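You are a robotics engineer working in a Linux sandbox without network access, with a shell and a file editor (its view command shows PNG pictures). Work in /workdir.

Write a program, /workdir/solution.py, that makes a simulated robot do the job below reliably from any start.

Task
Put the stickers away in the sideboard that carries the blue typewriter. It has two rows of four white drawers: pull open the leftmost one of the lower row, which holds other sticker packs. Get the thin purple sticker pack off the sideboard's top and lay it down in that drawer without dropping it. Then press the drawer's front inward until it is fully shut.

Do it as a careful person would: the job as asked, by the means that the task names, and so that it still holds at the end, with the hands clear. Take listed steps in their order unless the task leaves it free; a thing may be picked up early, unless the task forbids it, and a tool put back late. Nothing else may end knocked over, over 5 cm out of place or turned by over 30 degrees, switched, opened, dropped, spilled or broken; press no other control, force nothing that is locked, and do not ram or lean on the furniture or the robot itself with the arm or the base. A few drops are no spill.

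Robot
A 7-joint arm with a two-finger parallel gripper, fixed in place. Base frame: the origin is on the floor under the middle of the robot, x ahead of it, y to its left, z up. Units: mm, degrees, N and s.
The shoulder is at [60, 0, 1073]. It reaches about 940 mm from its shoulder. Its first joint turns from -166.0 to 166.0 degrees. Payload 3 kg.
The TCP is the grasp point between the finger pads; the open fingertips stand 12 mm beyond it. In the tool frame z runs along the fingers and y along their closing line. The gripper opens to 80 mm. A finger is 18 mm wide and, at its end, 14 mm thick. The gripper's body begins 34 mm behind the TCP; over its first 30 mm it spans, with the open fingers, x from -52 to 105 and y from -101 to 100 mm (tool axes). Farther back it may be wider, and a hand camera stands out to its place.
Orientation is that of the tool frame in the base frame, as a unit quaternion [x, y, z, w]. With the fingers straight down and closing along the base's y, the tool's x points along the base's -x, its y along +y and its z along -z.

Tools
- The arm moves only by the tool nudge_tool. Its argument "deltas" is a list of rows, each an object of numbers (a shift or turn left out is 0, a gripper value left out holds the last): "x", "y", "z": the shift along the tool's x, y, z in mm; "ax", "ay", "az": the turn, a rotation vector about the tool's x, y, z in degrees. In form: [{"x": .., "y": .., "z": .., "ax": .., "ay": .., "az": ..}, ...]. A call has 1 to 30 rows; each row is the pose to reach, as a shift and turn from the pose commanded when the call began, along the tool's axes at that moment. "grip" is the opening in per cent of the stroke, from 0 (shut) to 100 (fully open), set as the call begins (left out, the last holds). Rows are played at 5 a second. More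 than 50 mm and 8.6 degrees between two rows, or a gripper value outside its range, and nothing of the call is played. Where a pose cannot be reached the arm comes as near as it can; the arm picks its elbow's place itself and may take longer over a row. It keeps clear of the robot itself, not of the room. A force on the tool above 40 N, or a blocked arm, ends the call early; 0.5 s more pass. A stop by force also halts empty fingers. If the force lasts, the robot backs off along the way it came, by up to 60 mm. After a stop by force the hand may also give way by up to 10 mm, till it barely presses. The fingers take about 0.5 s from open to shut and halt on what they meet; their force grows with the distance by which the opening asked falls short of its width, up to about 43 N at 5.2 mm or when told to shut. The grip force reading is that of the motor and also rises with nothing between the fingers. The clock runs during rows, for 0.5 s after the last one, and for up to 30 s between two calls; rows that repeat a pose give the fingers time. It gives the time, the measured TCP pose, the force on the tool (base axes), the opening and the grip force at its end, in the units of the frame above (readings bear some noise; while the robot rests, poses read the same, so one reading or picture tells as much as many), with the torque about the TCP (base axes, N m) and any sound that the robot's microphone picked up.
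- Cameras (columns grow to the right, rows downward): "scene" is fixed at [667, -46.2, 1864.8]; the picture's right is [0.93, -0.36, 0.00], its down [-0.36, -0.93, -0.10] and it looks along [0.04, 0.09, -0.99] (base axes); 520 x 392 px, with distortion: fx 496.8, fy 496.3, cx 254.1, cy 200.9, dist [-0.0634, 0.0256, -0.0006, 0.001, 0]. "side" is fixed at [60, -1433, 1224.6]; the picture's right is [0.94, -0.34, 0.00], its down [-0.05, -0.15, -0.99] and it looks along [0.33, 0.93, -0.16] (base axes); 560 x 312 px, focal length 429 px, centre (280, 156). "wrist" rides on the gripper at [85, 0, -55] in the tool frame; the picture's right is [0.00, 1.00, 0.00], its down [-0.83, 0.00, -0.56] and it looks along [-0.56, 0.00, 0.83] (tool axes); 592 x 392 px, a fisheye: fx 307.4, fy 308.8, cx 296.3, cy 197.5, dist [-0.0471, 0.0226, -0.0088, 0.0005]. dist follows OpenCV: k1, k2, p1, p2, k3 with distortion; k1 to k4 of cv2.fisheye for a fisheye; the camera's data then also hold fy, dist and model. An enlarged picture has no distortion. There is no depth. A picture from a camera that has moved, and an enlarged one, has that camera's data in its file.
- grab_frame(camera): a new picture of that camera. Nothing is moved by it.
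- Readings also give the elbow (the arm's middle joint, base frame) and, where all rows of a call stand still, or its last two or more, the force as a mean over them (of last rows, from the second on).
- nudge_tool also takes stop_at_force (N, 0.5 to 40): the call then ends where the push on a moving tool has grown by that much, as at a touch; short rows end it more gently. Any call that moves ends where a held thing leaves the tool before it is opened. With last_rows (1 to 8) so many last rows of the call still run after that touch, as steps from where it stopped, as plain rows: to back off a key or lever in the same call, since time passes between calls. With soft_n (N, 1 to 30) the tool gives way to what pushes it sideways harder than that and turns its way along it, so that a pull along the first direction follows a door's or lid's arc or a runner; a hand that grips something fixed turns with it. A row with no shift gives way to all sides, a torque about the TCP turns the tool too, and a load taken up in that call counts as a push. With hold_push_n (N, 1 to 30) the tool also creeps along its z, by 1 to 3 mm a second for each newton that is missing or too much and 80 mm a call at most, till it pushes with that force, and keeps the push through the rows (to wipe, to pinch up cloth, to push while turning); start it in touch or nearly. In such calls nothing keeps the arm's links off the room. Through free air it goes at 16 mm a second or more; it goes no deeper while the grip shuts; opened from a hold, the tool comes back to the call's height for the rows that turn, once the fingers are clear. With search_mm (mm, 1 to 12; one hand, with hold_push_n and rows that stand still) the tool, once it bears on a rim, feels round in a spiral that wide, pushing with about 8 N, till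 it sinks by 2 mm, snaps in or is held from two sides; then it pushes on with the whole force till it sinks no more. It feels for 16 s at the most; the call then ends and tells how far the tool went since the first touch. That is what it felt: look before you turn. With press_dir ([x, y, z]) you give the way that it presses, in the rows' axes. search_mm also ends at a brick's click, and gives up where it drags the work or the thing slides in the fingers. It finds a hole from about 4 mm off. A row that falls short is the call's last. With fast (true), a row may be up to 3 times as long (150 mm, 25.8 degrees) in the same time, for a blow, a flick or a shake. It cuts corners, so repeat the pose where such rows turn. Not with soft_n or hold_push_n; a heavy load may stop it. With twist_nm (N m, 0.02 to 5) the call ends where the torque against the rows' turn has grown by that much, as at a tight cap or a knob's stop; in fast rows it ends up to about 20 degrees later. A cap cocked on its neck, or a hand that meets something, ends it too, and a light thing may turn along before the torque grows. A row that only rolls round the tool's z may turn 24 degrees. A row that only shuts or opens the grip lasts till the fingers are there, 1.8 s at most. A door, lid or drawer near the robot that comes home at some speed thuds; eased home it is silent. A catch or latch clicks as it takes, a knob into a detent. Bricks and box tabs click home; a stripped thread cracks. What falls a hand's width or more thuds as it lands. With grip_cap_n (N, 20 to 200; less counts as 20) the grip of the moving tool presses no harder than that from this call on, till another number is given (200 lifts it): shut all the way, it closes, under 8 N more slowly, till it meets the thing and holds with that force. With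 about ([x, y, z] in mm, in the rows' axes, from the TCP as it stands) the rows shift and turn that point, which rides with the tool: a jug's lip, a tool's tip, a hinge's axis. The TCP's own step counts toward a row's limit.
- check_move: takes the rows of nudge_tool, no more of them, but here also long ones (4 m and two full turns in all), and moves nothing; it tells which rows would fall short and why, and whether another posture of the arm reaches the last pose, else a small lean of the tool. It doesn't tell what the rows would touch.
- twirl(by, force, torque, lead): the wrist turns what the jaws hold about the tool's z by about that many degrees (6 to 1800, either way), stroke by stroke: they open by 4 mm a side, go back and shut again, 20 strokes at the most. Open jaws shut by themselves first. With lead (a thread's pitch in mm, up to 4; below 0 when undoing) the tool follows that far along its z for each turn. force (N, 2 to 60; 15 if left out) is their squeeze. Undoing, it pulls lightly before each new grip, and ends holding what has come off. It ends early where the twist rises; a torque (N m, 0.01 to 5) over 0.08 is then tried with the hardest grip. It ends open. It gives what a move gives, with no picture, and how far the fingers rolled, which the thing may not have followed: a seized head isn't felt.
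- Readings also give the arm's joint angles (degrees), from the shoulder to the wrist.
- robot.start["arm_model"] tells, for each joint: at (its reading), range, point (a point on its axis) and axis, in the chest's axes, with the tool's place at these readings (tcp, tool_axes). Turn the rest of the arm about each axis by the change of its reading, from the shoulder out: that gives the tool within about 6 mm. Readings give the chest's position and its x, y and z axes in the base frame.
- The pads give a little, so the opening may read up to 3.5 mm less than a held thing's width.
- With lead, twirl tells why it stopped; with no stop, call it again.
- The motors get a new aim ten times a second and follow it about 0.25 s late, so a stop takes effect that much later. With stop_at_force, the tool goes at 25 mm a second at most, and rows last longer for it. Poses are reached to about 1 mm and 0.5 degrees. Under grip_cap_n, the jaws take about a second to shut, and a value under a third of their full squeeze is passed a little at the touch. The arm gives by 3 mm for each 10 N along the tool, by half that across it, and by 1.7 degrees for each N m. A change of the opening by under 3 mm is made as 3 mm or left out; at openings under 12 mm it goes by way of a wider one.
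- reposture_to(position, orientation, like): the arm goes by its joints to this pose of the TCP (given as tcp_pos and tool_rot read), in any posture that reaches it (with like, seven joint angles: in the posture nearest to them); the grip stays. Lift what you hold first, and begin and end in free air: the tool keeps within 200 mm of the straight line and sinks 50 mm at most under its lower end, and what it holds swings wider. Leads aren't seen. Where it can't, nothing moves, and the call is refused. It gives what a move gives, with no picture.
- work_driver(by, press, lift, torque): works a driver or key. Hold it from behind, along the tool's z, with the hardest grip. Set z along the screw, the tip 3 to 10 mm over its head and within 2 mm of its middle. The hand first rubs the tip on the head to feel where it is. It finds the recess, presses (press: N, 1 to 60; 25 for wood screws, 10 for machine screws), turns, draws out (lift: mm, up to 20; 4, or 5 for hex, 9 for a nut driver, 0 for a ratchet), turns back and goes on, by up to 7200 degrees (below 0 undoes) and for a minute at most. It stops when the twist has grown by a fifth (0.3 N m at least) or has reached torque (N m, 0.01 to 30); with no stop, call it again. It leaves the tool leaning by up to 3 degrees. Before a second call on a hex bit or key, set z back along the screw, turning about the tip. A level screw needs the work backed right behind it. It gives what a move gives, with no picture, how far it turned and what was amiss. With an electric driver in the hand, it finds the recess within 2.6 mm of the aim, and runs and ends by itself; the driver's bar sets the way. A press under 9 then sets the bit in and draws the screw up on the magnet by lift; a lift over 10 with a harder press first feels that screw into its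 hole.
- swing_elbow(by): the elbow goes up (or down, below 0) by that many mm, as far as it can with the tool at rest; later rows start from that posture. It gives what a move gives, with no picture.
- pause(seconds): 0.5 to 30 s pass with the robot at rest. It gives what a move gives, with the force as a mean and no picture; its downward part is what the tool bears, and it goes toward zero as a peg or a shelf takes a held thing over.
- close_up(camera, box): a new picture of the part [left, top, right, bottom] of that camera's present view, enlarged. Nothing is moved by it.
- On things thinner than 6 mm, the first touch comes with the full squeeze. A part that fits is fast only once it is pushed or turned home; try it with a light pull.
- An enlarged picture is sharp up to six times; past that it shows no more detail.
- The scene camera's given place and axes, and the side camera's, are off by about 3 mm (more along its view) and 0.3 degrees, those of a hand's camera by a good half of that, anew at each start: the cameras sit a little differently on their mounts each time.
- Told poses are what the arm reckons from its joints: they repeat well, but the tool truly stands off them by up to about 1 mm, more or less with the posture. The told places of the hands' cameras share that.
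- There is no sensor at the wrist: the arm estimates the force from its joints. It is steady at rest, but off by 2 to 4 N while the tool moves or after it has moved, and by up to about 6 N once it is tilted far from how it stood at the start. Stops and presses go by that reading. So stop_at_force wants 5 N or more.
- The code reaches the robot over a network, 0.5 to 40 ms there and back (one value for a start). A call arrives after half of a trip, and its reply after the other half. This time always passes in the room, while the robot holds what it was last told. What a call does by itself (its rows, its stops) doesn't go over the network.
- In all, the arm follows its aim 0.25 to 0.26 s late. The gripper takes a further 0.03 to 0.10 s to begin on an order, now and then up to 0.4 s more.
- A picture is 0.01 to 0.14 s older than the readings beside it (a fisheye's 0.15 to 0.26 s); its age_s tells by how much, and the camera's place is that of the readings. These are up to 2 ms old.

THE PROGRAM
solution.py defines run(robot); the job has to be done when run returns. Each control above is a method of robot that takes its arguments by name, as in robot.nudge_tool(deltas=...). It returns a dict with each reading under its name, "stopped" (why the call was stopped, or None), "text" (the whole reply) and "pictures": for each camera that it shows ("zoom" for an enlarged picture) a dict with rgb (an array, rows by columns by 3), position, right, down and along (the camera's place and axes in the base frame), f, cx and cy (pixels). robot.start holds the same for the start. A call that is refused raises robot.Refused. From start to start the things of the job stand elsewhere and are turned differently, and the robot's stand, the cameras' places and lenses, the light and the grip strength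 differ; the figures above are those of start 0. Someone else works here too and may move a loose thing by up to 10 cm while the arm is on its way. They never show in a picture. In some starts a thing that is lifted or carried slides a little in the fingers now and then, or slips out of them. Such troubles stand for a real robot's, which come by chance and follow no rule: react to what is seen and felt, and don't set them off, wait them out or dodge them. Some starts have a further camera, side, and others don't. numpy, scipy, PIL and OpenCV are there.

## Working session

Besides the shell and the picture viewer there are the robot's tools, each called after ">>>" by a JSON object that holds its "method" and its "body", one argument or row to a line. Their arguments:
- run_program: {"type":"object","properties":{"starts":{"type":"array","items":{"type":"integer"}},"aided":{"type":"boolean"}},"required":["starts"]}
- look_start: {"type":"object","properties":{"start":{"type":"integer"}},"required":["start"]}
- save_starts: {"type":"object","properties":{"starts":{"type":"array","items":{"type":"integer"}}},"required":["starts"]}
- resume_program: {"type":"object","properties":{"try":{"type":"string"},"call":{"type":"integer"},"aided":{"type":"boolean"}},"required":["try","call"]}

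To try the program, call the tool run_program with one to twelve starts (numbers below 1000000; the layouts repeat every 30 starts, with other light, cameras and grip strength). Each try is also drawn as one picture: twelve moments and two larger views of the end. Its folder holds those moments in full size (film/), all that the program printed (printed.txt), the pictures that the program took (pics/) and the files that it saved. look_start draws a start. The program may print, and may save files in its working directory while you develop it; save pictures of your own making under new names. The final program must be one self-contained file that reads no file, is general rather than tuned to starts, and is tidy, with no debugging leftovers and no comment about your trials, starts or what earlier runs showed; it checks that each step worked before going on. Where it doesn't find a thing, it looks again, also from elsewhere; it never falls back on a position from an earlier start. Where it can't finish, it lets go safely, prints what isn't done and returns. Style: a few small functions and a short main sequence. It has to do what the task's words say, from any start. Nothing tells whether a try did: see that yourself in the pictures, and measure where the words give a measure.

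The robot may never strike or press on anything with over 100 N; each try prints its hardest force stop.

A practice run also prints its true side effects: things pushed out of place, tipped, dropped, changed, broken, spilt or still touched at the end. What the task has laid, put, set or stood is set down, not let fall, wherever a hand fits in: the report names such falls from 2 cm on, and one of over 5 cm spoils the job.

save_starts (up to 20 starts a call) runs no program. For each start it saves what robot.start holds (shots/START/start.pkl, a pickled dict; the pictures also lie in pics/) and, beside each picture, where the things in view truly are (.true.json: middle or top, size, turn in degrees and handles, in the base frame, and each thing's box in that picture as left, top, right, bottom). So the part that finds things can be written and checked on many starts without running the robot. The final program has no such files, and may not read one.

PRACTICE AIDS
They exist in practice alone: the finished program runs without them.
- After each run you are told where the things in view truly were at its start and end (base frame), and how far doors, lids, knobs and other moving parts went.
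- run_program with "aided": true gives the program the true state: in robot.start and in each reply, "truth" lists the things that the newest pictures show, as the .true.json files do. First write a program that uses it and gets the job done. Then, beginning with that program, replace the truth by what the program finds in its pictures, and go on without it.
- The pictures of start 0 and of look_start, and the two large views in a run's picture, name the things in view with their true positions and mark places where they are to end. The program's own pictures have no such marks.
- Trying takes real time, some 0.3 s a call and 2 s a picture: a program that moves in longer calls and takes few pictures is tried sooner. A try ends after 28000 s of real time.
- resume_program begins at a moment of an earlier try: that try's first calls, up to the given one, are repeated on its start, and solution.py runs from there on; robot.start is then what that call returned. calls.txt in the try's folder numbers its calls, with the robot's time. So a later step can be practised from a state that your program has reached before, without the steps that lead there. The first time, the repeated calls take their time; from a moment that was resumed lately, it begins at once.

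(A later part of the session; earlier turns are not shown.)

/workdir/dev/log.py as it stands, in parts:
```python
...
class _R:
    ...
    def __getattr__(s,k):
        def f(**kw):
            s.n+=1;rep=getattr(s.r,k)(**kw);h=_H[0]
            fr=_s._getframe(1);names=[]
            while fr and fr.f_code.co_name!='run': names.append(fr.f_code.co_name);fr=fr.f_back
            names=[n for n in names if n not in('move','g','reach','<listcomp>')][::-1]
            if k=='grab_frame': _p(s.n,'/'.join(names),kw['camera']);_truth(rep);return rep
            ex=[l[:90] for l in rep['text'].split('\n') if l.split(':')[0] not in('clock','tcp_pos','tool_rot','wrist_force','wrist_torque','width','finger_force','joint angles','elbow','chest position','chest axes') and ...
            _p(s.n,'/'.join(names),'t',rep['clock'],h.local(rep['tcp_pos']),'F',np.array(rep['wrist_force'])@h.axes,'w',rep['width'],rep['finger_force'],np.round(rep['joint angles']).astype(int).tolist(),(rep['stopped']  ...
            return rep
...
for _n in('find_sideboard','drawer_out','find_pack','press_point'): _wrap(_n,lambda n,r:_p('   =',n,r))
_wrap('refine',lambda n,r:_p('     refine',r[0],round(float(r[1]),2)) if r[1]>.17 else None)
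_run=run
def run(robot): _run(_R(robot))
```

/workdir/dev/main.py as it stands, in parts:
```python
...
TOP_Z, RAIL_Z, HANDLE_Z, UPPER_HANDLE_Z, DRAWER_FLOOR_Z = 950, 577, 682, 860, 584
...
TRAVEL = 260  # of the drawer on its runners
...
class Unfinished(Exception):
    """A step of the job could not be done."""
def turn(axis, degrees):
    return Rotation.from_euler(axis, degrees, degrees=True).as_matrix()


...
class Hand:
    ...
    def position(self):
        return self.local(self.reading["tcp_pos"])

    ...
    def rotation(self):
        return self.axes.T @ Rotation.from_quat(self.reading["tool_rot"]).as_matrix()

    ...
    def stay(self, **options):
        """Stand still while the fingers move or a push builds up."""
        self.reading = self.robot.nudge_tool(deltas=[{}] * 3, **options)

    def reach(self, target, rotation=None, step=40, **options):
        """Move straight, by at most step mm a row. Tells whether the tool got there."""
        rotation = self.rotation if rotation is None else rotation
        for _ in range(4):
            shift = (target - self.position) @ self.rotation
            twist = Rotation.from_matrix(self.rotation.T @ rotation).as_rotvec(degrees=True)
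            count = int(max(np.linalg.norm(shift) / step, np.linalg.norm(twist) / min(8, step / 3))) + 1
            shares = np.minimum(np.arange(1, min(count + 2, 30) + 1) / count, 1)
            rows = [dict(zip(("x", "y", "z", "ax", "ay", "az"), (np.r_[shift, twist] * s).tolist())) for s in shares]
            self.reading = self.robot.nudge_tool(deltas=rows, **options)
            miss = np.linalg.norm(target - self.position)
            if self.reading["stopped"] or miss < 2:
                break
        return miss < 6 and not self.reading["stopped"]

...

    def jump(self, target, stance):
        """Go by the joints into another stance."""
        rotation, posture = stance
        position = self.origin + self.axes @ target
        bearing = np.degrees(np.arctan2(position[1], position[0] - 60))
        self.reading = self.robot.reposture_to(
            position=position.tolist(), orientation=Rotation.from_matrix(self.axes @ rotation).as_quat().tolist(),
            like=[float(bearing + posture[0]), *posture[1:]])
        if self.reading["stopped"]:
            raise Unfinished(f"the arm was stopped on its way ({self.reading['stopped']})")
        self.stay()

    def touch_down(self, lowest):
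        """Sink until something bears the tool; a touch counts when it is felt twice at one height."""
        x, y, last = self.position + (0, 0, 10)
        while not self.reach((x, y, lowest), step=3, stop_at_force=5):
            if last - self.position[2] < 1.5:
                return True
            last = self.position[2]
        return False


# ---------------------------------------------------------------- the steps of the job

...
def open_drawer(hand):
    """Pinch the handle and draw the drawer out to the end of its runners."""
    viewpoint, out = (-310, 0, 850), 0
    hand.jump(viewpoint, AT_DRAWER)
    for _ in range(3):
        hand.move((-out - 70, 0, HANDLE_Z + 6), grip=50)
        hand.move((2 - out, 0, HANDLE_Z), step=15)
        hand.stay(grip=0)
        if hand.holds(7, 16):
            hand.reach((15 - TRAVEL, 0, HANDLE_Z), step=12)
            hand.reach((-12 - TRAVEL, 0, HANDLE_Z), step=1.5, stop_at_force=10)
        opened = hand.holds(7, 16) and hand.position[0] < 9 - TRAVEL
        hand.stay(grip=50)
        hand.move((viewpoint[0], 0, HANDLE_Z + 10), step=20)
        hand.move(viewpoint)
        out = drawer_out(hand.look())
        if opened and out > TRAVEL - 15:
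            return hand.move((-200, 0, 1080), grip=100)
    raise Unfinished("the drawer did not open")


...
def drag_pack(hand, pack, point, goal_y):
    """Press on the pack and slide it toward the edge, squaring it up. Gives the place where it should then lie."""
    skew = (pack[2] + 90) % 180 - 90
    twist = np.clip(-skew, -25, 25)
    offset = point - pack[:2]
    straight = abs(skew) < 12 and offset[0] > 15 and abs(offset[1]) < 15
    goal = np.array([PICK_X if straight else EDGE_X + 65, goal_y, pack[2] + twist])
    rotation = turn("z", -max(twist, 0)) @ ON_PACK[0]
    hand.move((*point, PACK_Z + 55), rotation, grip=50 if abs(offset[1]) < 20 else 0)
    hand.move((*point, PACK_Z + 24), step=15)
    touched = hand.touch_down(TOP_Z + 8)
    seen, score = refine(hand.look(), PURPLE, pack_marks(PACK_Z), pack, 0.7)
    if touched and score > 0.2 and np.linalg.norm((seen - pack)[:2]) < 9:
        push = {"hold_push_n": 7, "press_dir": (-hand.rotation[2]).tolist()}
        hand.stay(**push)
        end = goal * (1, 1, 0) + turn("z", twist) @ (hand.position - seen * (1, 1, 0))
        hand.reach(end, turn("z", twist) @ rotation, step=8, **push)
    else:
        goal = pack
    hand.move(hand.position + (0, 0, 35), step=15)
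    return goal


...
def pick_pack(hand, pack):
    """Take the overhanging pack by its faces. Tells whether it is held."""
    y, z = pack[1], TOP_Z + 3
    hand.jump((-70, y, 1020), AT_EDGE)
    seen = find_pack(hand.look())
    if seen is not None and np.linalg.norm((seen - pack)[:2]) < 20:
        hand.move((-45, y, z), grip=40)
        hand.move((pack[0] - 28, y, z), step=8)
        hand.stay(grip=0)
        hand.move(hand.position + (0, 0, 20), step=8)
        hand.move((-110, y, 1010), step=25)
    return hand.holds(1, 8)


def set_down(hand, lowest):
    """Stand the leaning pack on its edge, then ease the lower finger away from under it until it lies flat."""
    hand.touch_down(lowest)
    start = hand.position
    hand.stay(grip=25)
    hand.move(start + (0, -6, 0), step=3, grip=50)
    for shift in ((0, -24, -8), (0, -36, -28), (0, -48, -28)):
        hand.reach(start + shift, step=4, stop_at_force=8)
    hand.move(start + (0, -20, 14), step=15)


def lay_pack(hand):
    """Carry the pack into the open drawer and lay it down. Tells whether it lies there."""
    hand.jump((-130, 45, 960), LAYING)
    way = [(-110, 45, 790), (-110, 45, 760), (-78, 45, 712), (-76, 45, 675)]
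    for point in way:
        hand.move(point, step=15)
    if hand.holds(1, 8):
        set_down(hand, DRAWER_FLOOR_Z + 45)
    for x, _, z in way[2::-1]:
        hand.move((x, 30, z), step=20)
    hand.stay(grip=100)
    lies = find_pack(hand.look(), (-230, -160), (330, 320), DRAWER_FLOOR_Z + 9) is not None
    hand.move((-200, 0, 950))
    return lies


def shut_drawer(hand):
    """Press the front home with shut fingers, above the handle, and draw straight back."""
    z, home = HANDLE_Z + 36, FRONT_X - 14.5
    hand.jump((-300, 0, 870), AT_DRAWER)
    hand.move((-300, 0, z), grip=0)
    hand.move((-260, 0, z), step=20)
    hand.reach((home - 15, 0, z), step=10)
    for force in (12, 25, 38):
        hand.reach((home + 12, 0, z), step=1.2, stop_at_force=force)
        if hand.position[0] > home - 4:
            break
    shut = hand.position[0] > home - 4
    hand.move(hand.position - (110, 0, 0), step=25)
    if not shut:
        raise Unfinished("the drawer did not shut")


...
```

```bash
cd /workdir; cut -c1-210 runs/010_start1/log.txt | sed -n 20,200p; cat runs/010_start1/printed.txt
```

```text
10 open_drawer/stay t 15.7 [  1.4   1.  681.4] F [-3.8 -0.8 -0.4] w 11.8 28.9 [40, 66, -8, 89, -136, 51, -102]  mean force: [-2.39, -0.46, 0.51]
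11 open_drawer t 20.8 [-239.     1.8  681.3] F [ 9.   6.1 -9.4] w 11.8 29.0 [55, 52, -1, 126, -125, 74, -91]  mean force: [8.43, 7.67, -9.74]
12 open_drawer t 21.9 [-245.7    1.8  681.2] F [  8.8   8.6 -10.9] w 11.8 28.7 [56, 52, -1, 126, -125, 74, -91]  mean force: [8.89, 8.89, -11.13]
13 open_drawer t 23.1 [-246.3    1.8  681.5] F [  8.9  13.7 -14.5] w 11.8 29.0 [56, 52, -1, 127, -125, 74, -91]  mean force: [9.01, 13.85, -14.67]
14 open_drawer t 24.2 [-246.4    1.8  681.5] F [  5.7  16.7 -17.4] w 11.8 29.3 [56, 52, -1, 126, -125, 74, -91]  mean force: [6.68, 17.02, -17.72]
15 open_drawer t 27.3 [-259.5    0.9  681.4] F [-1.2 -1.8  1.5] w 12.0 28.4 [57, 52, 0, 128, -124, 75, -90] stopped in row 13: the force on the tool passed its limit at stops so far: 1, the hardest at 42 N
16 open_drawer/stay t 29.3 [-259.8    0.2  680.7] F [-0.  -0.9  2.8] w 40.0 0.0 [57, 52, 0, 128, -123, 75, -90]  mean force: [-0.43, -1.14, 1.87] stops so far: 1, the hardest at 42 N
17 open_drawer t 30.9 [-311.2    0.3  691.8] F [-0.7 -0.8  2.1] w 40.0 0.1 [60, 49, 3, 133, -118, 79, -89]  mean force: [-0.93, -1.03, 2.05] stops so far: 1, the hardest at 42 N
18 open_drawer t 32.6 [-310.1   -0.4  849.8] F [-0.3 -0.5  1.5] w 40.0 0.0 [59, 19, 3, 149, -115, 71, -102]  mean force: [-0.63, -0.58, 2.04] stops so far: 1, the hardest at 42 N
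19 open_drawer/look wrist
      TRUE handle [-260.6    1.5  682. ] -0.15
      TRUE pack [ 150.2 -474.6  952. ] -5.2 0
   = drawer_out 259.0
20 open_drawer t 35.0 [-199.8   -0.4 1080.9] F [-0.1 -1.1  1.2] w 80.0 0.2 [48, -8, -4, 142, -113, 48, -134]  mean force: [0.11, -0.78, 1.7] stops so far: 1, the hardest at 42 N
21 slide_pack_to_edge/look scene
      TRUE handle [-260.6    1.5  682. ] -0.15
      TRUE pack [ 150.2 -474.6  952. ] -5.2 0
     refine [ 133.7 -472.8   85.5] 0.25
     refine [ 151.5 -494.7  174.5] 0.48
     refine [ 153.6 -474.7  265.5] 0.25
     refine [ 153.5 -473.8  354.5] 0.55
   = find_pack [ 153.5 -473.8  354.5]
22 slide_pack_to_edge/jump t 38.4 [  -0.  -441.3 1129.8] F [-1.   0.2  1.4] w 80.0 0.1 [-13, 3, 3, 119, -2, 23, -176]  stops so far: 1, the hardest at 42 N
23 slide_pack_to_edge/jump/stay t 39.5 [   0.2 -440.9 1129.8] F [-0.8  0.2  1.1] w 80.0 0.0 [-13, 3, 3, 119, -2, 23, -176]  mean force: [-0.76, 0.18, 1.03] stops so far: 1, the hardest at 42 N
24 slide_pack_to_edge/locate_pack t 40.9 [  70.2 -473.3 1115.4] F [-0.4 -0.4  2.2] w 80.0 0.1 [-19, 17, 8, 103, -5, 25, -177]  mean force: [0.51, -0.51, 1.66] stops so far: 1, the hardest at 42 N
25 slide_pack_to_edge/locate_pack/look wrist
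      TRUE handle [-260.6    1.5  682. ] -0.15
      TRUE pack [ 150.2 -474.6  952. ] -5.2 0
     refine [ 130.1 -474.2   85.7] 0.29
     refine [ 149.2 -495.1  175. ] 0.58
     refine [ 150.  -475.9  265.7] 0.29
     refine [ 150.9 -475.2  355. ] 0.7
   = find_pack [ 150.9 -475.2  355. ]
   = press_point [ 172.9 -475.2]
26 slide_pack_to_edge/drag_pack t 42.7 [ 172.6 -474.8 1009.8] F [-1.4 -1.4  0.4] w 40.0 0.1 [-12, 42, 3, 78, -11, 26, -166]  mean force: [-0.35, -1.1, 0.68] stops so far: 1, the hardest at 42 N
27 slide_pack_to_edge/drag_pack t 44.2 [ 172.5 -474.7  979.3] F [-0.3 -1.   0.1] w 40.0 0.2 [-12, 44, 2, 79, -12, 23, -165]  mean force: [-0.14, -0.98, 0.39] stops so far: 1, the hardest at 42 N
28 slide_pack_to_edge/drag_pack/touch_down t 46.0 [ 172.6 -475.3  970.3] F [ 0.2 -0.6  1.5] w 40.0 0.1 [-12, 45, 2, 79, -12, 22, -165] stopped in row 6: the force on the tool changed by as much a stops so far: 
29 slide_pack_to_edge/drag_pack/touch_down t 47.2 [ 172.6 -475.4  970.3] F [-0.6 -0.4  2.3] w 40.0 0.0 [-12, 45, 2, 79, -12, 22, -165] stopped in row 3: the force on the tool changed by as much a stops so far: 
30 slide_pack_to_edge/drag_pack/look wrist
      TRUE handle [-260.6    1.5  682. ] -0.15
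      TRUE pack [ 201.  -527.7  952. ] -6.2 0
31 slide_pack_to_edge/drag_pack t 48.8 [ 172.5 -475.4 1005.1] F [-1.  -1.3  1.1] w 40.0 0.0 [-13, 42, 3, 78, -12, 25, -165]  mean force: [-0.75, -1.31, 1.16] stops so far: 1, the hardest at 42 N
32 slide_pack_to_edge/locate_pack t 50.5 [  69.9 -474.6 1115.2] F [-1.4 -1.4  1.2] w 80.0 0.1 [-22, 17, 11, 103, -7, 26, -176]  mean force: [-1.89, -1.43, 0.75] stops so far: 1, the hardest at 42 N
33 slide_pack_to_edge/locate_pack/look wrist
      TRUE handle [-260.6    1.5  682. ] -0.15
      TRUE pack [ 201.  -527.7  952. ] -6.2 0
     refine [ 180.1 -526.8   84.8] 0.27
     refine [ 199.  -547.8  174.5] 0.56
     refine [ 200.  -528.7  265.2] 0.28
     refine [ 200.9 -527.9  354.8] 0.67
   = find_pack [ 200.9 -527.9  354.8]
   = press_point [ 177.5 -517.1]
34 slide_pack_to_edge/drag_pack t 52.3 [ 177.9 -516.5 1010.1] F [-1.1 -0.5  0.9] w 40.0 0.1 [-17, 45, 6, 73, -12, 27, -169]  mean force: [-0.29, -0.78, 0.49] stops so far: 1, the hardest at 42 N
35 slide_pack_to_edge/drag_pack t 53.9 [ 177.4 -517.   979. ] F [-0.9 -1.3  2.3] w 40.0 0.1 [-16, 47, 4, 74, -10, 24, -169]  mean force: [-1.06, -1.49, 1.8] stops so far: 1, the hardest at 42 N
36 slide_pack_to_edge/drag_pack/touch_down t 55.7 [ 177.6 -517.1  970.4] F [-1.  -0.2  2. ] w 40.0 0.1 [-16, 48, 4, 74, -11, 23, -169] stopped in row 6: the force on the tool changed by as much a stops so far: 
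37 slide_pack_to_edge/drag_pack/touch_down t 56.8 [ 178.1 -517.6  970.4] F [-1.1 -0.4  1.7] w 40.0 0.0 [-16, 48, 4, 74, -11, 23, -168] stopped in row 3: the force on the tool changed by as much a stops so far: 
38 slide_pack_to_edge/drag_pack/look wrist
      TRUE handle [-260.6    1.5  682. ] -0.15
      TRUE pack [ 202.  -528.7  952. ] -6.2 0
     refine [ 201.8 -529.   353.8] 0.58
39 slide_pack_to_edge/drag_pack/stay t 58.0 [ 178.  -517.4  970.4] F [-3.6  0.1  8.4] w 39.8 0.0 [-16, 48, 3, 74, -11, 23, -168]  mean force: [-1.31, -0.43, 5.22] stops so far: 1, the hardest at 42 N
40 slide_pack_to_edge/drag_pack t 61.9 [  60.5 -531.5  970.3] F [ 0.6 -0.6  7. ] w 40.0 0.2 [-29, 30, 13, 107, -10, 10, -178]  mean force: [0.51, -0.49, 6.73] stops so far: 1, the hardest at 42 N
41 slide_pack_to_edge/drag_pack t 63.4 [  59.9 -531.4 1001.8] F [0.2 0.7 0.4] w 40.0 0.0 [-30, 27, 14, 107, -10, 13, -179]  mean force: [0.07, 0.28, 0.53] stops so far: 1, the hardest at 42 N
42 slide_pack_to_edge/drag_pack t 64.6 [  60.7 -531.7 1005.1] F [-0.4 -0.1  0. ] w 40.0 0.0 [-31, 26, 15, 107, -10, 13, -179]  mean force: [-0.2, -0.08, 0.29] stops so far: 1, the hardest at 42 N
43 slide_pack_to_edge/locate_pack t 66.1 [  29.9 -540.4 1115.1] F [-0.8 -0.9  0.1] w 80.0 0.0 [-38, 14, 22, 108, -2, 24, -185]  mean force: [-1.07, -0.55, 0.56] stops so far: 1, the hardest at 42 N
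44 slide_pack_to_edge/locate_pack/look wrist
      TRUE handle [-260.6    1.5  682. ] -0.15
      TRUE pack [  84.  -540.4  952. ] -1.2 0
     refine [  84.5 -540.5   -0.3] 0.7
     refine [  86.5 -541.4   91.1] 0.31
     refine [  84.5 -560.5  179.7] 0.58
     refine [ 106.  -541.   271.4] 0.31
   = find_pack [  84.5 -540.5   -0.3]
   = press_point [ 106.5 -540.5]
45 slide_pack_to_edge/drag_pack t 68.0 [ 106.6 -540.7 1009.7] F [ 0.3 -0.8  1.4] w 40.0 0.1 [-30, 34, 15, 94, -13, 19, -177]  mean force: [0.59, -0.72, 1.11] stops so far: 1, the hardest at 42 N
46 slide_pack_to_edge/drag_pack t 69.5 [ 106.4 -540.6  979. ] F [-0.5 -0.6  1.5] w 40.0 0.0 [-29, 36, 14, 94, -14, 16, -176]  mean force: [-0.46, -0.72, 1.37] stops so far: 1, the hardest at 42 N
47 slide_pack_to_edge/drag_pack/touch_down t 71.3 [ 106.3 -540.7  970.5] F [-0.2  0.4  1.3] w 40.0 0.1 [-29, 37, 14, 94, -14, 15, -176] stopped in row 6: the force on the tool changed by as much a stops so far:
48 slide_pack_to_edge/drag_pack/touch_down t 72.5 [ 106.5 -540.9  970.5] F [-0.3 -0.4  1.9] w 40.0 0.1 [-29, 37, 14, 94, -14, 15, -176] stopped in row 4: the force on the tool changed by as much a stops so far:
49 slide_pack_to_edge/drag_pack/look wrist
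      TRUE handle [-260.6    1.5  682. ] -0.15
      TRUE pack [  85.  -540.4  952. ] -1.2 0
     refine [  85.  -540.5   -1.4] 0.35
50 slide_pack_to_edge/drag_pack/stay t 73.7 [ 106.4 -540.4  970.3] F [-1.4 -0.1  6.9] w 40.0 0.0 [-29, 37, 14, 95, -15, 14, -176]  mean force: [-0.94, -0.43, 5.17] stops so far: 1, the hardest at 42 N
51 slide_pack_to_edge/drag_pack t 76.1 [  53.5 -539.5  970.2] F [-0.5  1.   5.3] w 39.8 0.0 [-34, 30, 16, 108, -14, 9, -176]  mean force: [-0.67, 0.79, 5.43] stops so far: 1, the hardest at 42 N
52 slide_pack_to_edge/drag_pack t 77.6 [  52.8 -540.  1000.8] F [ 0.1 -0.9  1.7] w 40.0 0.0 [-36, 27, 19, 108, -13, 13, -178]  mean force: [0.08, -1.04, 1.64] stops so far: 1, the hardest at 42 N
53 slide_pack_to_edge/drag_pack t 78.7 [  53.8 -539.7 1005.5] F [-0.3 -1.3  1.2] w 40.0 0.0 [-36, 26, 19, 107, -14, 13, -177]  mean force: [-0.55, -1.26, 1.32] stops so far: 1, the hardest at 42 N
54 slide_pack_to_edge/locate_pack t 80.4 [ -24.6 -540.4 1114.3] F [-1.1 -0.4  1. ] w 80.0 0.1 [-50, 5, 32, 120, 6, 21, -192]  mean force: [-0.99, -0.38, 1.2] stops so far: 1, the hardest at 42 N
55 slide_pack_to_edge/locate_pack/look wrist
      TRUE handle [-260.6    1.5  682. ] -0.15
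      TRUE pack [  31.  -539.3  952. ] -1.2 0
     refine [  31.  -540.    -0.3] 0.69
     refine [  10.2 -540.3   90. ] 0.29
     refine [  31.  -560.   179.7] 0.57
     refine [  30.2 -540.3  270. ] 0.29
   = find_pack [  31.  -540.    -0.3]
56 pick_pack/jump t 84.6 [ -70.  -539.7 1019.6] F [-1.2 -1.5  2.7] w 80.0 0.1 [-58, 11, 31, 135, 146, 57, -76]  stops so far: 1, the hardest at 42 N
57 pick_pack/jump/stay t 85.7 [ -69.9 -539.6 1019.6] F [-1.2 -1.4  2.8] w 80.0 0.0 [-58, 11, 31, 135, 146, 57, -76]  mean force: [-1.18, -1.54, 2.73] stops so far: 1, the hardest at 42 N
58 pick_pack/look wrist
      TRUE handle [-260.6    1.5  682. ] -0.15
      TRUE pack [  31.  -539.3  952. ] -1.2 0
     refine [  18.2 -541.9   89. ] 0.24
     refine [  37.  -562.5  179.7] 0.45
     refine [  37.8 -542.2  269.3] 0.26
     refine [  37.  -541.5  359.3] 0.5
   = find_pack [  37.  -541.5  359.3]
59 pick_pack t 87.2 [ -45.2 -540.   953.5] F [-0.8 -1.3  3.2] w 32.2 0.0 [-55, 24, 29, 130, 146, 60, -84]  mean force: [-0.52, -1.73, 2.34] stops so far: 1, the hardest at 42 N
60 pick_pack t 89.5 [   2.5 -540.5  952.8] F [-1.3 -0.9  2.4] w 32.2 0.0 [-53, 30, 30, 120, 148, 55, -86]  mean force: [-0.96, -0.77, 2.48] stops so far: 1, the hardest at 42 N
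61 pick_pack/stay t 91.0 [   3.  -540.6  953.1] F [-0.5 -1.   2.8] w 5.0 28.8 [-53, 30, 30, 120, 148, 55, -86]  mean force: [-0.67, -0.96, 2.74] stops so far: 1, the hardest at 42 N
62 pick_pack t 92.5 [   3.1 -540.5  972.7] F [-1.1 -1.2  1.7] w 5.0 28.9 [-53, 28, 30, 121, 148, 53, -84]  mean force: [-1.22, -1.18, 1.77] stops so far: 1, the hardest at 42 N
63 pick_pack t 94.5 [-110.7 -539.7 1010.3] F [-1.7 -1.8  2.2] w 5.0 28.9 [-59, 7, 29, 142, 145, 62, -75]  mean force: [-2.03, -1.77, 2.21] stops so far: 1, the hardest at 42 N
64 lay_pack/jump t 98.1 [-130.1   44.8  959.6] F [ 0.1  1.6 -0.1] w 5.0 28.8 [14, 19, 20, 116, 22, 36, 15]  stops so far: 1, the hardest at 42 N
65 lay_pack/jump/stay t 99.2 [-130.1   44.7  959.6] F [ 0.2  1.2 -0.1] w 5.0 29.5 [14, 19, 20, 116, 22, 36, 15]  mean force: [0.05, 1.33, -0.1] stops so far: 1, the hardest at 42 N
66 lay_pack t 102.5 [-110.4   45.   789.9] F [0.3 1.5 0.2] w 5.0 28.8 [15, 41, 19, 110, 21, 21, 9]  mean force: [0.48, 1.72, 0.11] stops so far: 1, the hardest at 42 N
67 lay_pack t 103.9 [-109.5   44.9  760.8] F [1.  1.5 0.6] w 5.0 29.4 [15, 45, 19, 109, 21, 19, 8]  mean force: [1.02, 1.23, 0.31] stops so far: 1, the hardest at 42 N
68 lay_pack t 105.6 [-78.3  45.1 711.1] F [0.2 0.3 1.1] w 5.0 28.3 [16, 55, 17, 98, 19, 20, 7]  mean force: [0.42, 0.23, 0.97] stops so far: 1, the hardest at 42 N
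69 lay_pack t 107.1 [-76.3  44.3 675.9] F [1.  0.9 0.1] w 5.0 28.7 [16, 60, 17, 95, 19, 18, 6]  mean force: [1.19, 0.96, -0.11] stops so far: 1, the hardest at 42 N
70 lay_pack/set_down/touch_down t 109.6 [-75.7  44.8 653.8] F [0.3 0.9 0.6] w 5.0 29.2 [16, 64, 17, 92, 18, 18, 5] stopped in row 10: the force on the tool changed by as much  stops so far: 1, the hardest at 42
71 lay_pack/set_down/touch_down t 110.7 [-75.8  44.4 653.2] F [0.3 0.2 1.6] w 5.0 29.0 [16, 64, 17, 92, 18, 18, 5] stopped in row 3: the force on the tool changed by as much a stops so far: 1, the hardest at 42
72 lay_pack/set_down/stay t 112.1 [-76.1  44.5 653.2] F [0.2 0.1 0.3] w 20.0 0.1 [16, 64, 17, 92, 18, 18, 5]  mean force: [0.23, 0.04, 0.49] stops so far: 1, the hardest at 42 N
73 lay_pack/set_down t 113.6 [-76.   38.8 652.8] F [-0.5  1.8  0.2] w 40.0 0.0 [15, 63, 17, 93, 18, 17, 5]  mean force: [-0.44, 1.74, 0.34] stops so far: 1, the hardest at 42 N
74 lay_pack/set_down t 115.5 [-75.3  20.1 645.2] F [-0.6  1.3  0.9] w 40.0 0.1 [13, 64, 18, 94, 18, 16, 3]  mean force: [-0.48, 1.29, 0.63] stops so far: 1, the hardest at 42 N
75 lay_pack/set_down t 117.7 [-76.1   8.6 625.8] F [-0.7  1.5  0.3] w 40.0 0.1 [12, 66, 18, 93, 18, 15, 1]  mean force: [-0.5, 1.06, 0.54] stops so far: 1, the hardest at 42 N
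76 lay_pack/set_down t 119.4 [-75.3  -3.7 625. ] F [-0.6  1.4  0.4] w 40.0 0.1 [11, 66, 18, 94, 18, 15, 0]  mean force: [-0.6, 1.28, 0.38] stops so far: 1, the hardest at 42 N
77 lay_pack/set_down t 121.1 [-76.   24.5 667.3] F [-0.6  0.   0. ] w 40.0 0.1 [14, 60, 18, 96, 19, 17, 4]  mean force: [-0.2, 0.1, 0.26] stops so far: 1, the hardest at 42 N
78 lay_pack t 122.6 [-78.4  29.8 712. ] F [1.2 0.1 0. ] w 40.0 0.1 [14, 54, 18, 100, 19, 19, 6]  mean force: [1.09, 0.05, 0.1] stops so far: 1, the hardest at 42 N
79 lay_pack t 124.2 [-110.1   29.7  759.6] F [-0.1  1.3  0. ] w 40.0 0.0 [13, 44, 20, 110, 21, 18, 7]  mean force: [0.04, 1.11, 0.41] stops so far: 1, the hardest at 42 N
80 lay_pack t 125.5 [-109.5   30.3  790.2] F [ 1.3 -0.4 -0.8] w 40.0 0.1 [13, 40, 20, 112, 21, 21, 8]  mean force: [1.37, -0.2, -0.62] stops so far: 1, the hardest at 42 N
81 lay_pack/stay t 127.0 [-109.5   30.3  790.2] F [ 1.7 -0.4 -0.9] w 80.0 0.0 [13, 40, 20, 112, 21, 21, 8]  mean force: [1.52, -0.39, -0.73] stops so far: 1, the hardest at 42 N
82 lay_pack/look wrist
      TRUE handle [-260.6    1.5  682. ] -0.15
      TRUE pack [-78.4  63.  592. ] 91.8 0
     refine [-55.7  67.3   2.4] 0.35
     refine [-76.9  66.4  91.3] 0.56
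     refine [-74.7  46.9 183.1] 0.34
     refine [-55.5  66.3 271.7] 0.54
   = find_pack [-76.9  66.4  91.3]
83 lay_pack t 129.1 [-200.8    0.5  949.2] F [-1.1  0.1 -0.1] w 80.0 0.1 [7, 8, 27, 133, 30, 31, 8]  mean force: [-1.36, 0.02, -0.07] stops so far: 1, the hardest at 42 N
84 shut_drawer/jump t 133.2 [-300.     0.3  870.5] F [-0.5 -1.9  2.1] w 80.0 0.0 [56, 16, 4, 149, -116, 69, -104]  stops so far: 1, the hardest at 42 N
85 shut_drawer/jump/stay t 134.3 [-299.9    0.   870.4] F [-0.6 -1.7  2. ] w 80.0 0.1 [56, 16, 4, 149, -116, 69, -104]  mean force: [-0.56, -1.87, 2.1] stops so far: 1, the hardest at 42 N
86 shut_drawer t 136.0 [-299.8   -0.9  717.7] F [-0.5  0.4  1.2] w 0.0 18.0 [59, 44, 2, 136, -119, 76, -91]  mean force: [-0.44, 0.34, 0.91] stops so far: 1, the hardest at 42 N
87 shut_drawer t 137.4 [-259.8    0.4  717.9] F [-0.6 -1.   0.6] w 0.0 18.9 [57, 45, 0, 132, -123, 73, -92]  mean force: [-0.34, -0.96, 0.94] stops so far: 1, the hardest at 42 N
88 shut_drawer t 143.7 [  0.3  -0.4 718.3] F [-9.9 -4.9  2.1] w 0.0 19.5 [41, 60, -10, 93, -136, 49, -102]  mean force: [-9.98, -4.64, 2.32] stops so far: 1, the hardest at 42 N
89 shut_drawer t 144.8 [  4.7  -0.4 718.2] F [-10.9  -3.7   2.8] w 0.0 18.5 [41, 61, -10, 92, -136, 48, -102]  mean force: [-11.01, -3.94, 2.89] stops so far: 1, the hardest at 42 N
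90 shut_drawer t 149.0 [ 18.8  -0.2 718.4] F [-6.2 -4.6  3. ] w 0.0 19.1 [39, 62, -9, 89, -136, 48, -104] stopped in row 18: the force on the tool changed by as much  stops so far: 1, the hardest at 42 N
91 shut_drawer t 150.9 [-89.    0.7 719. ] F [-1.7 -1.3  1.7] w 0.0 19.1 [47, 53, -8, 110, -134, 58, -98]  mean force: [-1.62, -1.32, 1.86] stops so far: 1, the hardest at 42 N
92 shut_drawer t 152.1 [-91.7  -0.  718.8] F [-0.6 -0.6  1.8] w 0.0 19.4 [47, 53, -8, 111, -133, 58, -98]  mean force: [-0.68, -0.6, 1.79] stops so far: 1, the hardest at 42 N
```

View /workdir/runs/010_start1/film.png

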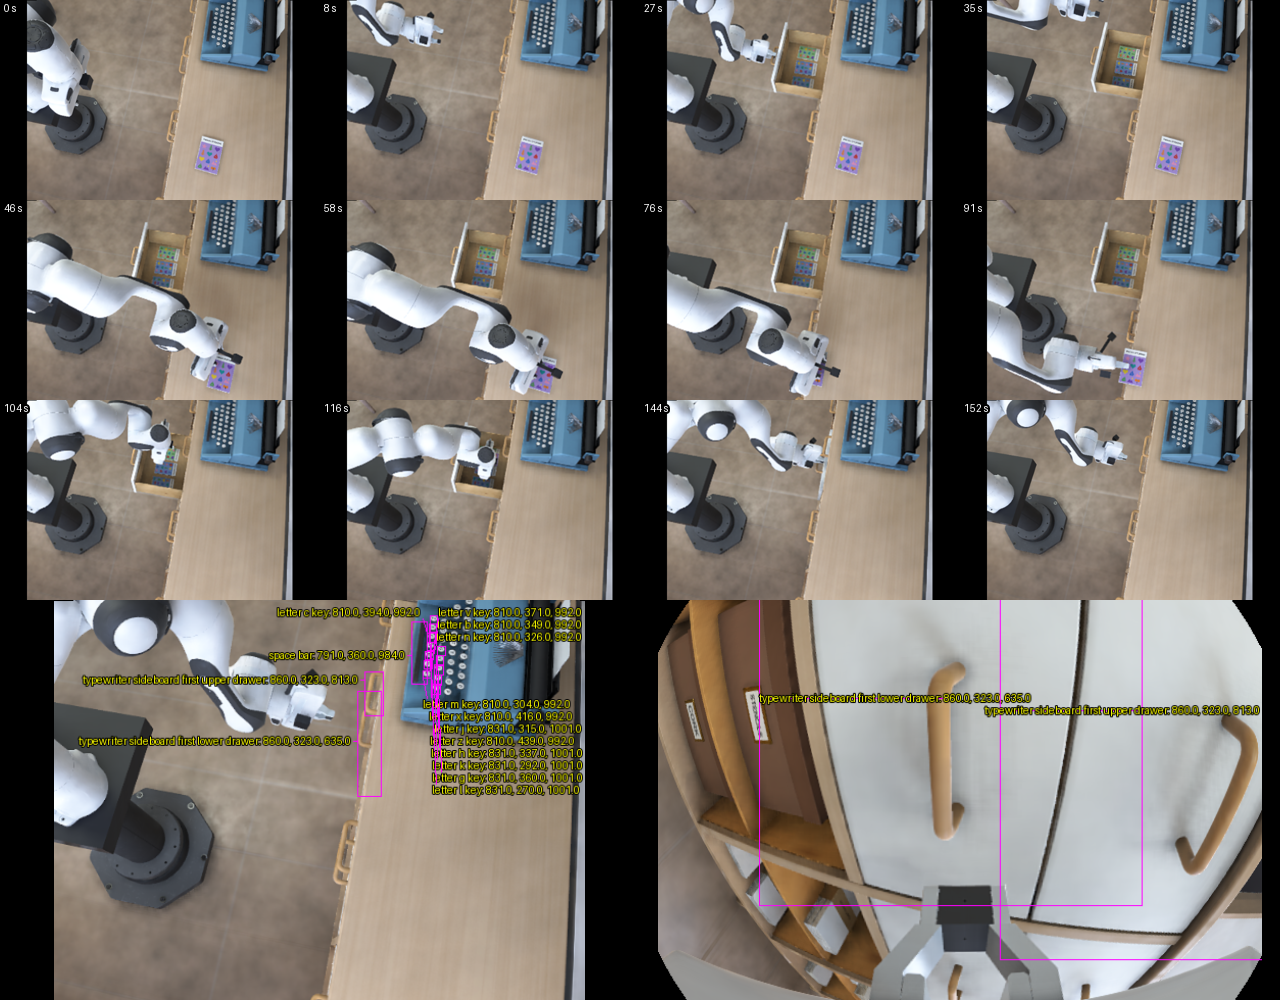

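```bash
cd /workdir/dev; python - <<'E'
s=open('main.py').read()
a=s.index('    def reach(self');b=s.index('    def jump(self')
s=s[:a]+'''    def shift(self, by, rotation=None, step=40, **options):
        """Move straight on from the commanded pose, about step mm a row. Tells whether nothing stopped it."""
        twist = np.eye(3) if rotation is None else self.rotation.T @ rotation
        whole = np.r_[by @ self.rotation, Rotation.from_matrix(twist).as_rotvec(degrees=True)]
        count = min(28, 1 + int(max(np.linalg.norm(whole[:3]) / step, np.linalg.norm(whole[3:]) / (step / 5))))
        rows = [whole * min(1, row / count) for row in range(1, count + 3)]
        deltas = [dict(zip(("x", "y", "z", "ax", "ay", "az"), row.tolist())) for row in rows]
        self.reading = self.robot.nudge_tool(deltas=deltas, **options)
        return not self.reading["stopped"]

    def reach(self, target, rotation=None, **options):
        """Move through free air. Tells whether the tool got there."""
        for tolerance in (2, 5):
            if not self.shift(target - self.position, rotation, **options):
                return False
            if np.linalg.norm(target - self.position) < tolerance:
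                return True
        return False

    def move(self, target, rotation=None, **options):
        if not self.reach(target, rotation, **options):
            raise Unfinished(f"the hand did not get to its place ({self.reading['stopped'] or 'out of reach'})")

'''+s[b:]
a=s.index('    def touch_down(self');b=s.index('# ---------------------------------------------------------------- the steps')
s=s[:a]+'''    def touch_down(self, lowest):
        """Sink until something bears the tool; a touch counts when it is felt twice at one height."""
        last = np.inf
        while not self.shift((0, 0, lowest - self.position[2]), step=3, stop_at_force=5):
            if last - self.position[2] < 1.5:
                return True
            last = self.position[2]
        return False


'''+s[b:]
s=s.replace('''            hand.reach((15 - TRAVEL, 0, HANDLE_Z), step=12)
            hand.reach((-12 - TRAVEL, 0, HANDLE_Z), step=1.5, stop_at_force=10)
''','''            hand.shift((min(0, out + 12 - TRAVEL), 0, 0), step=12, soft_n=5)
            hand.shift((-30, 0, 0), step=1.5, stop_at_force=10)
''')
s=s.replace('''        hand.reach(end, turn("z", twist) @ rotation, step=8, **push)
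''','''        hand.shift(end - hand.position, turn("z", twist) @ rotation, step=8, **push)
''').replace('''    hand.move(hand.position + (0, 0, 35), step=15)
    return goal''','''    hand.shift((0, 0, 40), step=15)
    return goal''')
s=s.replace('''        hand.move(hand.position + (0, 0, 20), step=8)
''','''        hand.shift((0, 0, 20), step=8)
''')
a=s.index('    start = hand.position\n');b=s.index('def lay_pack')
s=s[:a]+'''    hand.stay(grip=25)
    hand.shift((0, -6, 0), step=3, grip=50)
    for by in ((0, -18, -8), (0, -12, -20), (0, -12, 0)):
        hand.shift(by, step=4, stop_at_force=8)
    hand.shift((0, 28, 42), step=15)


'''+s[b:]
a=s.index('    hand.reach((home - 15');b=s.index('def run(')
s=s[:a]+'''    hand.shift((home - 12 - hand.position[0], 0, 0), step=10)
    for force in (12, 24, 36):
        hand.shift((home + 12 - hand.position[0], 0, 0), step=1.2, stop_at_force=force)
        shut = hand.position[0] > home - 4
        if shut:
            break
    hand.shift((-120, 0, 0), step=25)
    if not shut:
        raise Unfinished("the drawer did not shut")


'''+s[b:]
open('main.py','w').write(s)
s=open('log.py').read()
s=s.replace("('joints allow','stopped in')","('joints allow','stopped in','mean force','stops so far')").replace("('move','g','reach','<listcomp>')","('move','g','reach','shift','<listcomp>')").replace("if r[1]>.17 else None","if r[1]>.17 and _s._getframe(2).f_code.co_name!='find_pack' else None")
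open('log.py','w').write(s)
E
cat main.py log.py > ../solution.py; cut -c1-190 ../runs/010_start19/log.txt | sed 's/mean force.*//' | grep -v "TRUE handle\|refine" | sed -n 20,75p
```

```text
15 open_drawer t 27.6 [-309.2    0.1  691.8] F [ 0.3 -1.5  1.5] w 39.7 0.2 [99, 52, 2, 123, -123, 73, -96]  
16 open_drawer t 29.4 [-311.1    0.6  849.7] F [-0.9 -2.2  2.2] w 39.7 0.1 [98, 25, 3, 137, -119, 66, -107]  
17 open_drawer/look wrist
      TRUE pack [ 152.2 -190.3  952. ] -5.2 0
   = drawer_out 259.0
18 open_drawer t 31.7 [-200.    -1.  1080.9] F [ 0.6 -2.5  1.2] w 79.7 0.1 [88, 3, -1, 128, -113, 44, -136]  
19 slide_pack_to_edge/look scene
      TRUE pack [ 152.2 -190.3  952. ] -5.2 0
   = find_pack [ 151.4 -192.4  355. ]
20 slide_pack_to_edge/jump t 35.1 [  -0.1 -480.  1129.3] F [0.2 0.2 1.9] w 79.7 0.1 [34, 14, 2, 104, -4, 27, -175] 
21 slide_pack_to_edge/jump/stay t 36.2 [  -0.1 -479.5 1129.4] F [0.  0.1 2. ] w 79.7 0.0 [34, 14, 2, 104, -4, 27, -175]  
22 slide_pack_to_edge/locate_pack t 38.4 [  70.9 -280.5 1115.2] F [-1.1 -1.1  2.4] w 79.7 0.1 [51, 28, 1, 85, -21, 35, -147]  
23 slide_pack_to_edge/locate_pack/look wrist
      TRUE pack [ 152.2 -190.3  952. ] -5.2 0
   = find_pack [ 150.  -193.2  354.7]
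   = press_point [ 124.4 -230.5]
24 slide_pack_to_edge/drag_pack t 40.2 [ 123.8 -229.6 1010.1] F [-0.3 -0.6  2.6] w 0.0 15.7 [56, 47, -1, 68, -24, 36, -136]  
25 slide_pack_to_edge/drag_pack t 41.8 [ 125.  -231.2  979.8] F [-0.4 -1.2  3.5] w 0.0 15.7 [58, 49, -4, 69, -23, 33, -136]  
26 slide_pack_to_edge/drag_pack/touch_down t 43.7 [ 125.1 -230.9  969.3] F [-0.6 -1.2  3. ] w 0.0 15.6 [58, 50, -4, 69, -24, 32, -135] stopped in row 7: the force on the tool changed by as m
27 slide_pack_to_edge/drag_pack/touch_down t 44.8 [ 125.  -230.9  969.3] F [-0.6 -0.2  2.7] w 0.0 15.7 [58, 50, -4, 69, -24, 32, -135] stopped in row 3: the force on the tool changed by as m
28 slide_pack_to_edge/drag_pack/look wrist
      TRUE pack [ 152.2 -190.3  952. ] -5.2 0
29 slide_pack_to_edge/drag_pack/stay t 46.0 [ 125.  -230.9  969.2] F [-0.9 -0.7  6.8] w 0.0 15.6 [58, 50, -4, 69, -24, 32, -135]  
30 slide_pack_to_edge/drag_pack t 52.5 [  88.  -464.4  969.1] F [2.2 1.1 7.2] w 0.0 16.5 [32, 41, 6, 87, -22, 19, -157] 
31 slide_pack_to_edge/drag_pack t 57.5 [  63.4 -620.5  969.1] F [2.1 1.8 6.1] w 0.0 16.3 [12, 44, 18, 84, -17, 20, -177]  
32 slide_pack_to_edge/drag_pack t 59.0 [  63.  -621.1 1001.4] F [ 0.3 -1.7  1.7] w 0.0 15.9 [10, 42, 20, 83, -17, 23, -179]  
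33 slide_pack_to_edge/drag_pack t 60.1 [  63.8 -620.4 1004.7] F [ 0.8 -1.6  1.2] w 0.0 15.8 [11, 42, 20, 83, -17, 23, -178]  
34 slide_pack_to_edge/locate_pack t 61.8 [  29.8 -579.8 1114.5] F [ 0.9 -1.1  1.8] w 80.0 0.1 [8, 26, 24, 91, -14, 30, -176]  
35 slide_pack_to_edge/locate_pack/look wrist
      TRUE pack [  87.5 -579.1  952. ] -0.2 0
   = find_pack [  85.5 -579.5   -0.7]
   = press_point [ 105.5 -579. ]
36 slide_pack_to_edge/drag_pack t 63.7 [ 105.  -578.5 1010.1] F [-0.6  0.4  2.3] w 40.0 0.0 [16, 47, 20, 73, -20, 28, -172]  
37 slide_pack_to_edge/drag_pack t 65.2 [ 105.7 -579.   979. ] F [-0.9  0.4  1.8] w 40.0 0.1 [18, 49, 17, 73, -19, 25, -173]  
38 slide_pack_to_edge/drag_pack/touch_down t 66.9 [ 105.7 -579.3  969.3] F [ 0.2 -0.4  3.5] w 40.0 0.1 [18, 50, 17, 73, -19, 24, -173] stopped in row 6: the force on the tool changed by as m
39 slide_pack_to_edge/drag_pack/touch_down t 68.0 [ 105.6 -579.4  969.3] F [-0.1 -0.4  3.8] w 40.0 0.1 [18, 50, 17, 73, -19, 24, -173] stopped in row 3: the force on the tool changed by as m
40 slide_pack_to_edge/drag_pack/look wrist
      TRUE pack [  87.5 -579.1  952. ] -0.2 0
41 slide_pack_to_edge/drag_pack/stay t 69.2 [ 105.6 -579.4  969.2] F [-0.2 -0.1  7.1] w 40.0 0.2 [18, 50, 16, 74, -20, 24, -172]  
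42 slide_pack_to_edge/drag_pack t 71.5 [  51.7 -579.2  969.2] F [ 1.5 -1.2  7.7] w 40.0 0.1 [14, 40, 17, 91, -20, 17, -172]  
43 slide_pack_to_edge/drag_pack t 73.1 [  51.5 -579.3 1001. ] F [ 1.3 -1.3  2.5] w 40.0 0.1 [12, 37, 19, 90, -19, 20, -172]  
44 slide_pack_to_edge/drag_pack t 74.2 [  51.7 -579.5 1003.9] F [ 0.4 -0.7  2.8] w 40.0 0.1 [12, 37, 20, 90, -19, 20, -173]  
45 slide_pack_to_edge/locate_pack t 75.9 [ -24.  -579.3 1115.7] F [ 0.8 -1.6  2.6] w 80.0 0.0 [0, 17, 30, 105, -10, 25, -180]  
46 slide_pack_to_edge/locate_pack/look wrist
      TRUE pack [  33.8 -578.9  952. ] -0.2 0
   = find_pack [  31.  -579.5  359.6]
47 pick_pack/jump t 80.4 [ -70.2 -579.2 1019.9] F [ 0.1 -1.   3.4] w 80.0 0.1 [-9, 21, 32, 122, 148, 50, -80] 
48 pick_pack/jump/stay t 81.6 [ -70.1 -579.1 1019.7] F [-0.1 -1.   3.6] w 80.0 0.1 [-9, 21, 32, 122, 148, 50, -80]  
49 pick_pack/look wrist
      TRUE pack [  33.8 -578.9  952. ] -0.2 0
   = find_pack [  31.3 -580.6  360.1]
50 pick_pack t 83.0 [ -45.  -580.1  952.5] F [ 0.8 -1.1  5. ] w 31.7 0.1 [-6, 32, 29, 116, 148, 53, -86]  
51 pick_pack t 85.3 [   2.9 -579.1  953.4] F [-0.5 -1.2  2.7] w 31.7 0.0 [-2, 38, 28, 106, 149, 48, -87]  
52 pick_pack/stay t 86.7 [   2.9 -579.1  953.4] F [-0.4 -1.2  2.9] w 5.1 22.4 [-2, 38, 28, 106, 149, 48, -87]  
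53 pick_pack t 88.2 [   2.6 -579.2  973.1] F [ 0.9 -0.4  1.5] w 5.1 22.9 [-2, 36, 29, 106, 149, 46, -86]  
54 pick_pack t 90.1 [-109.9 -579.3 1010.4] F [ 0.2 -1.8  3.1] w 5.1 23.0 [-10, 16, 30, 130, 148, 55, -79]  
```

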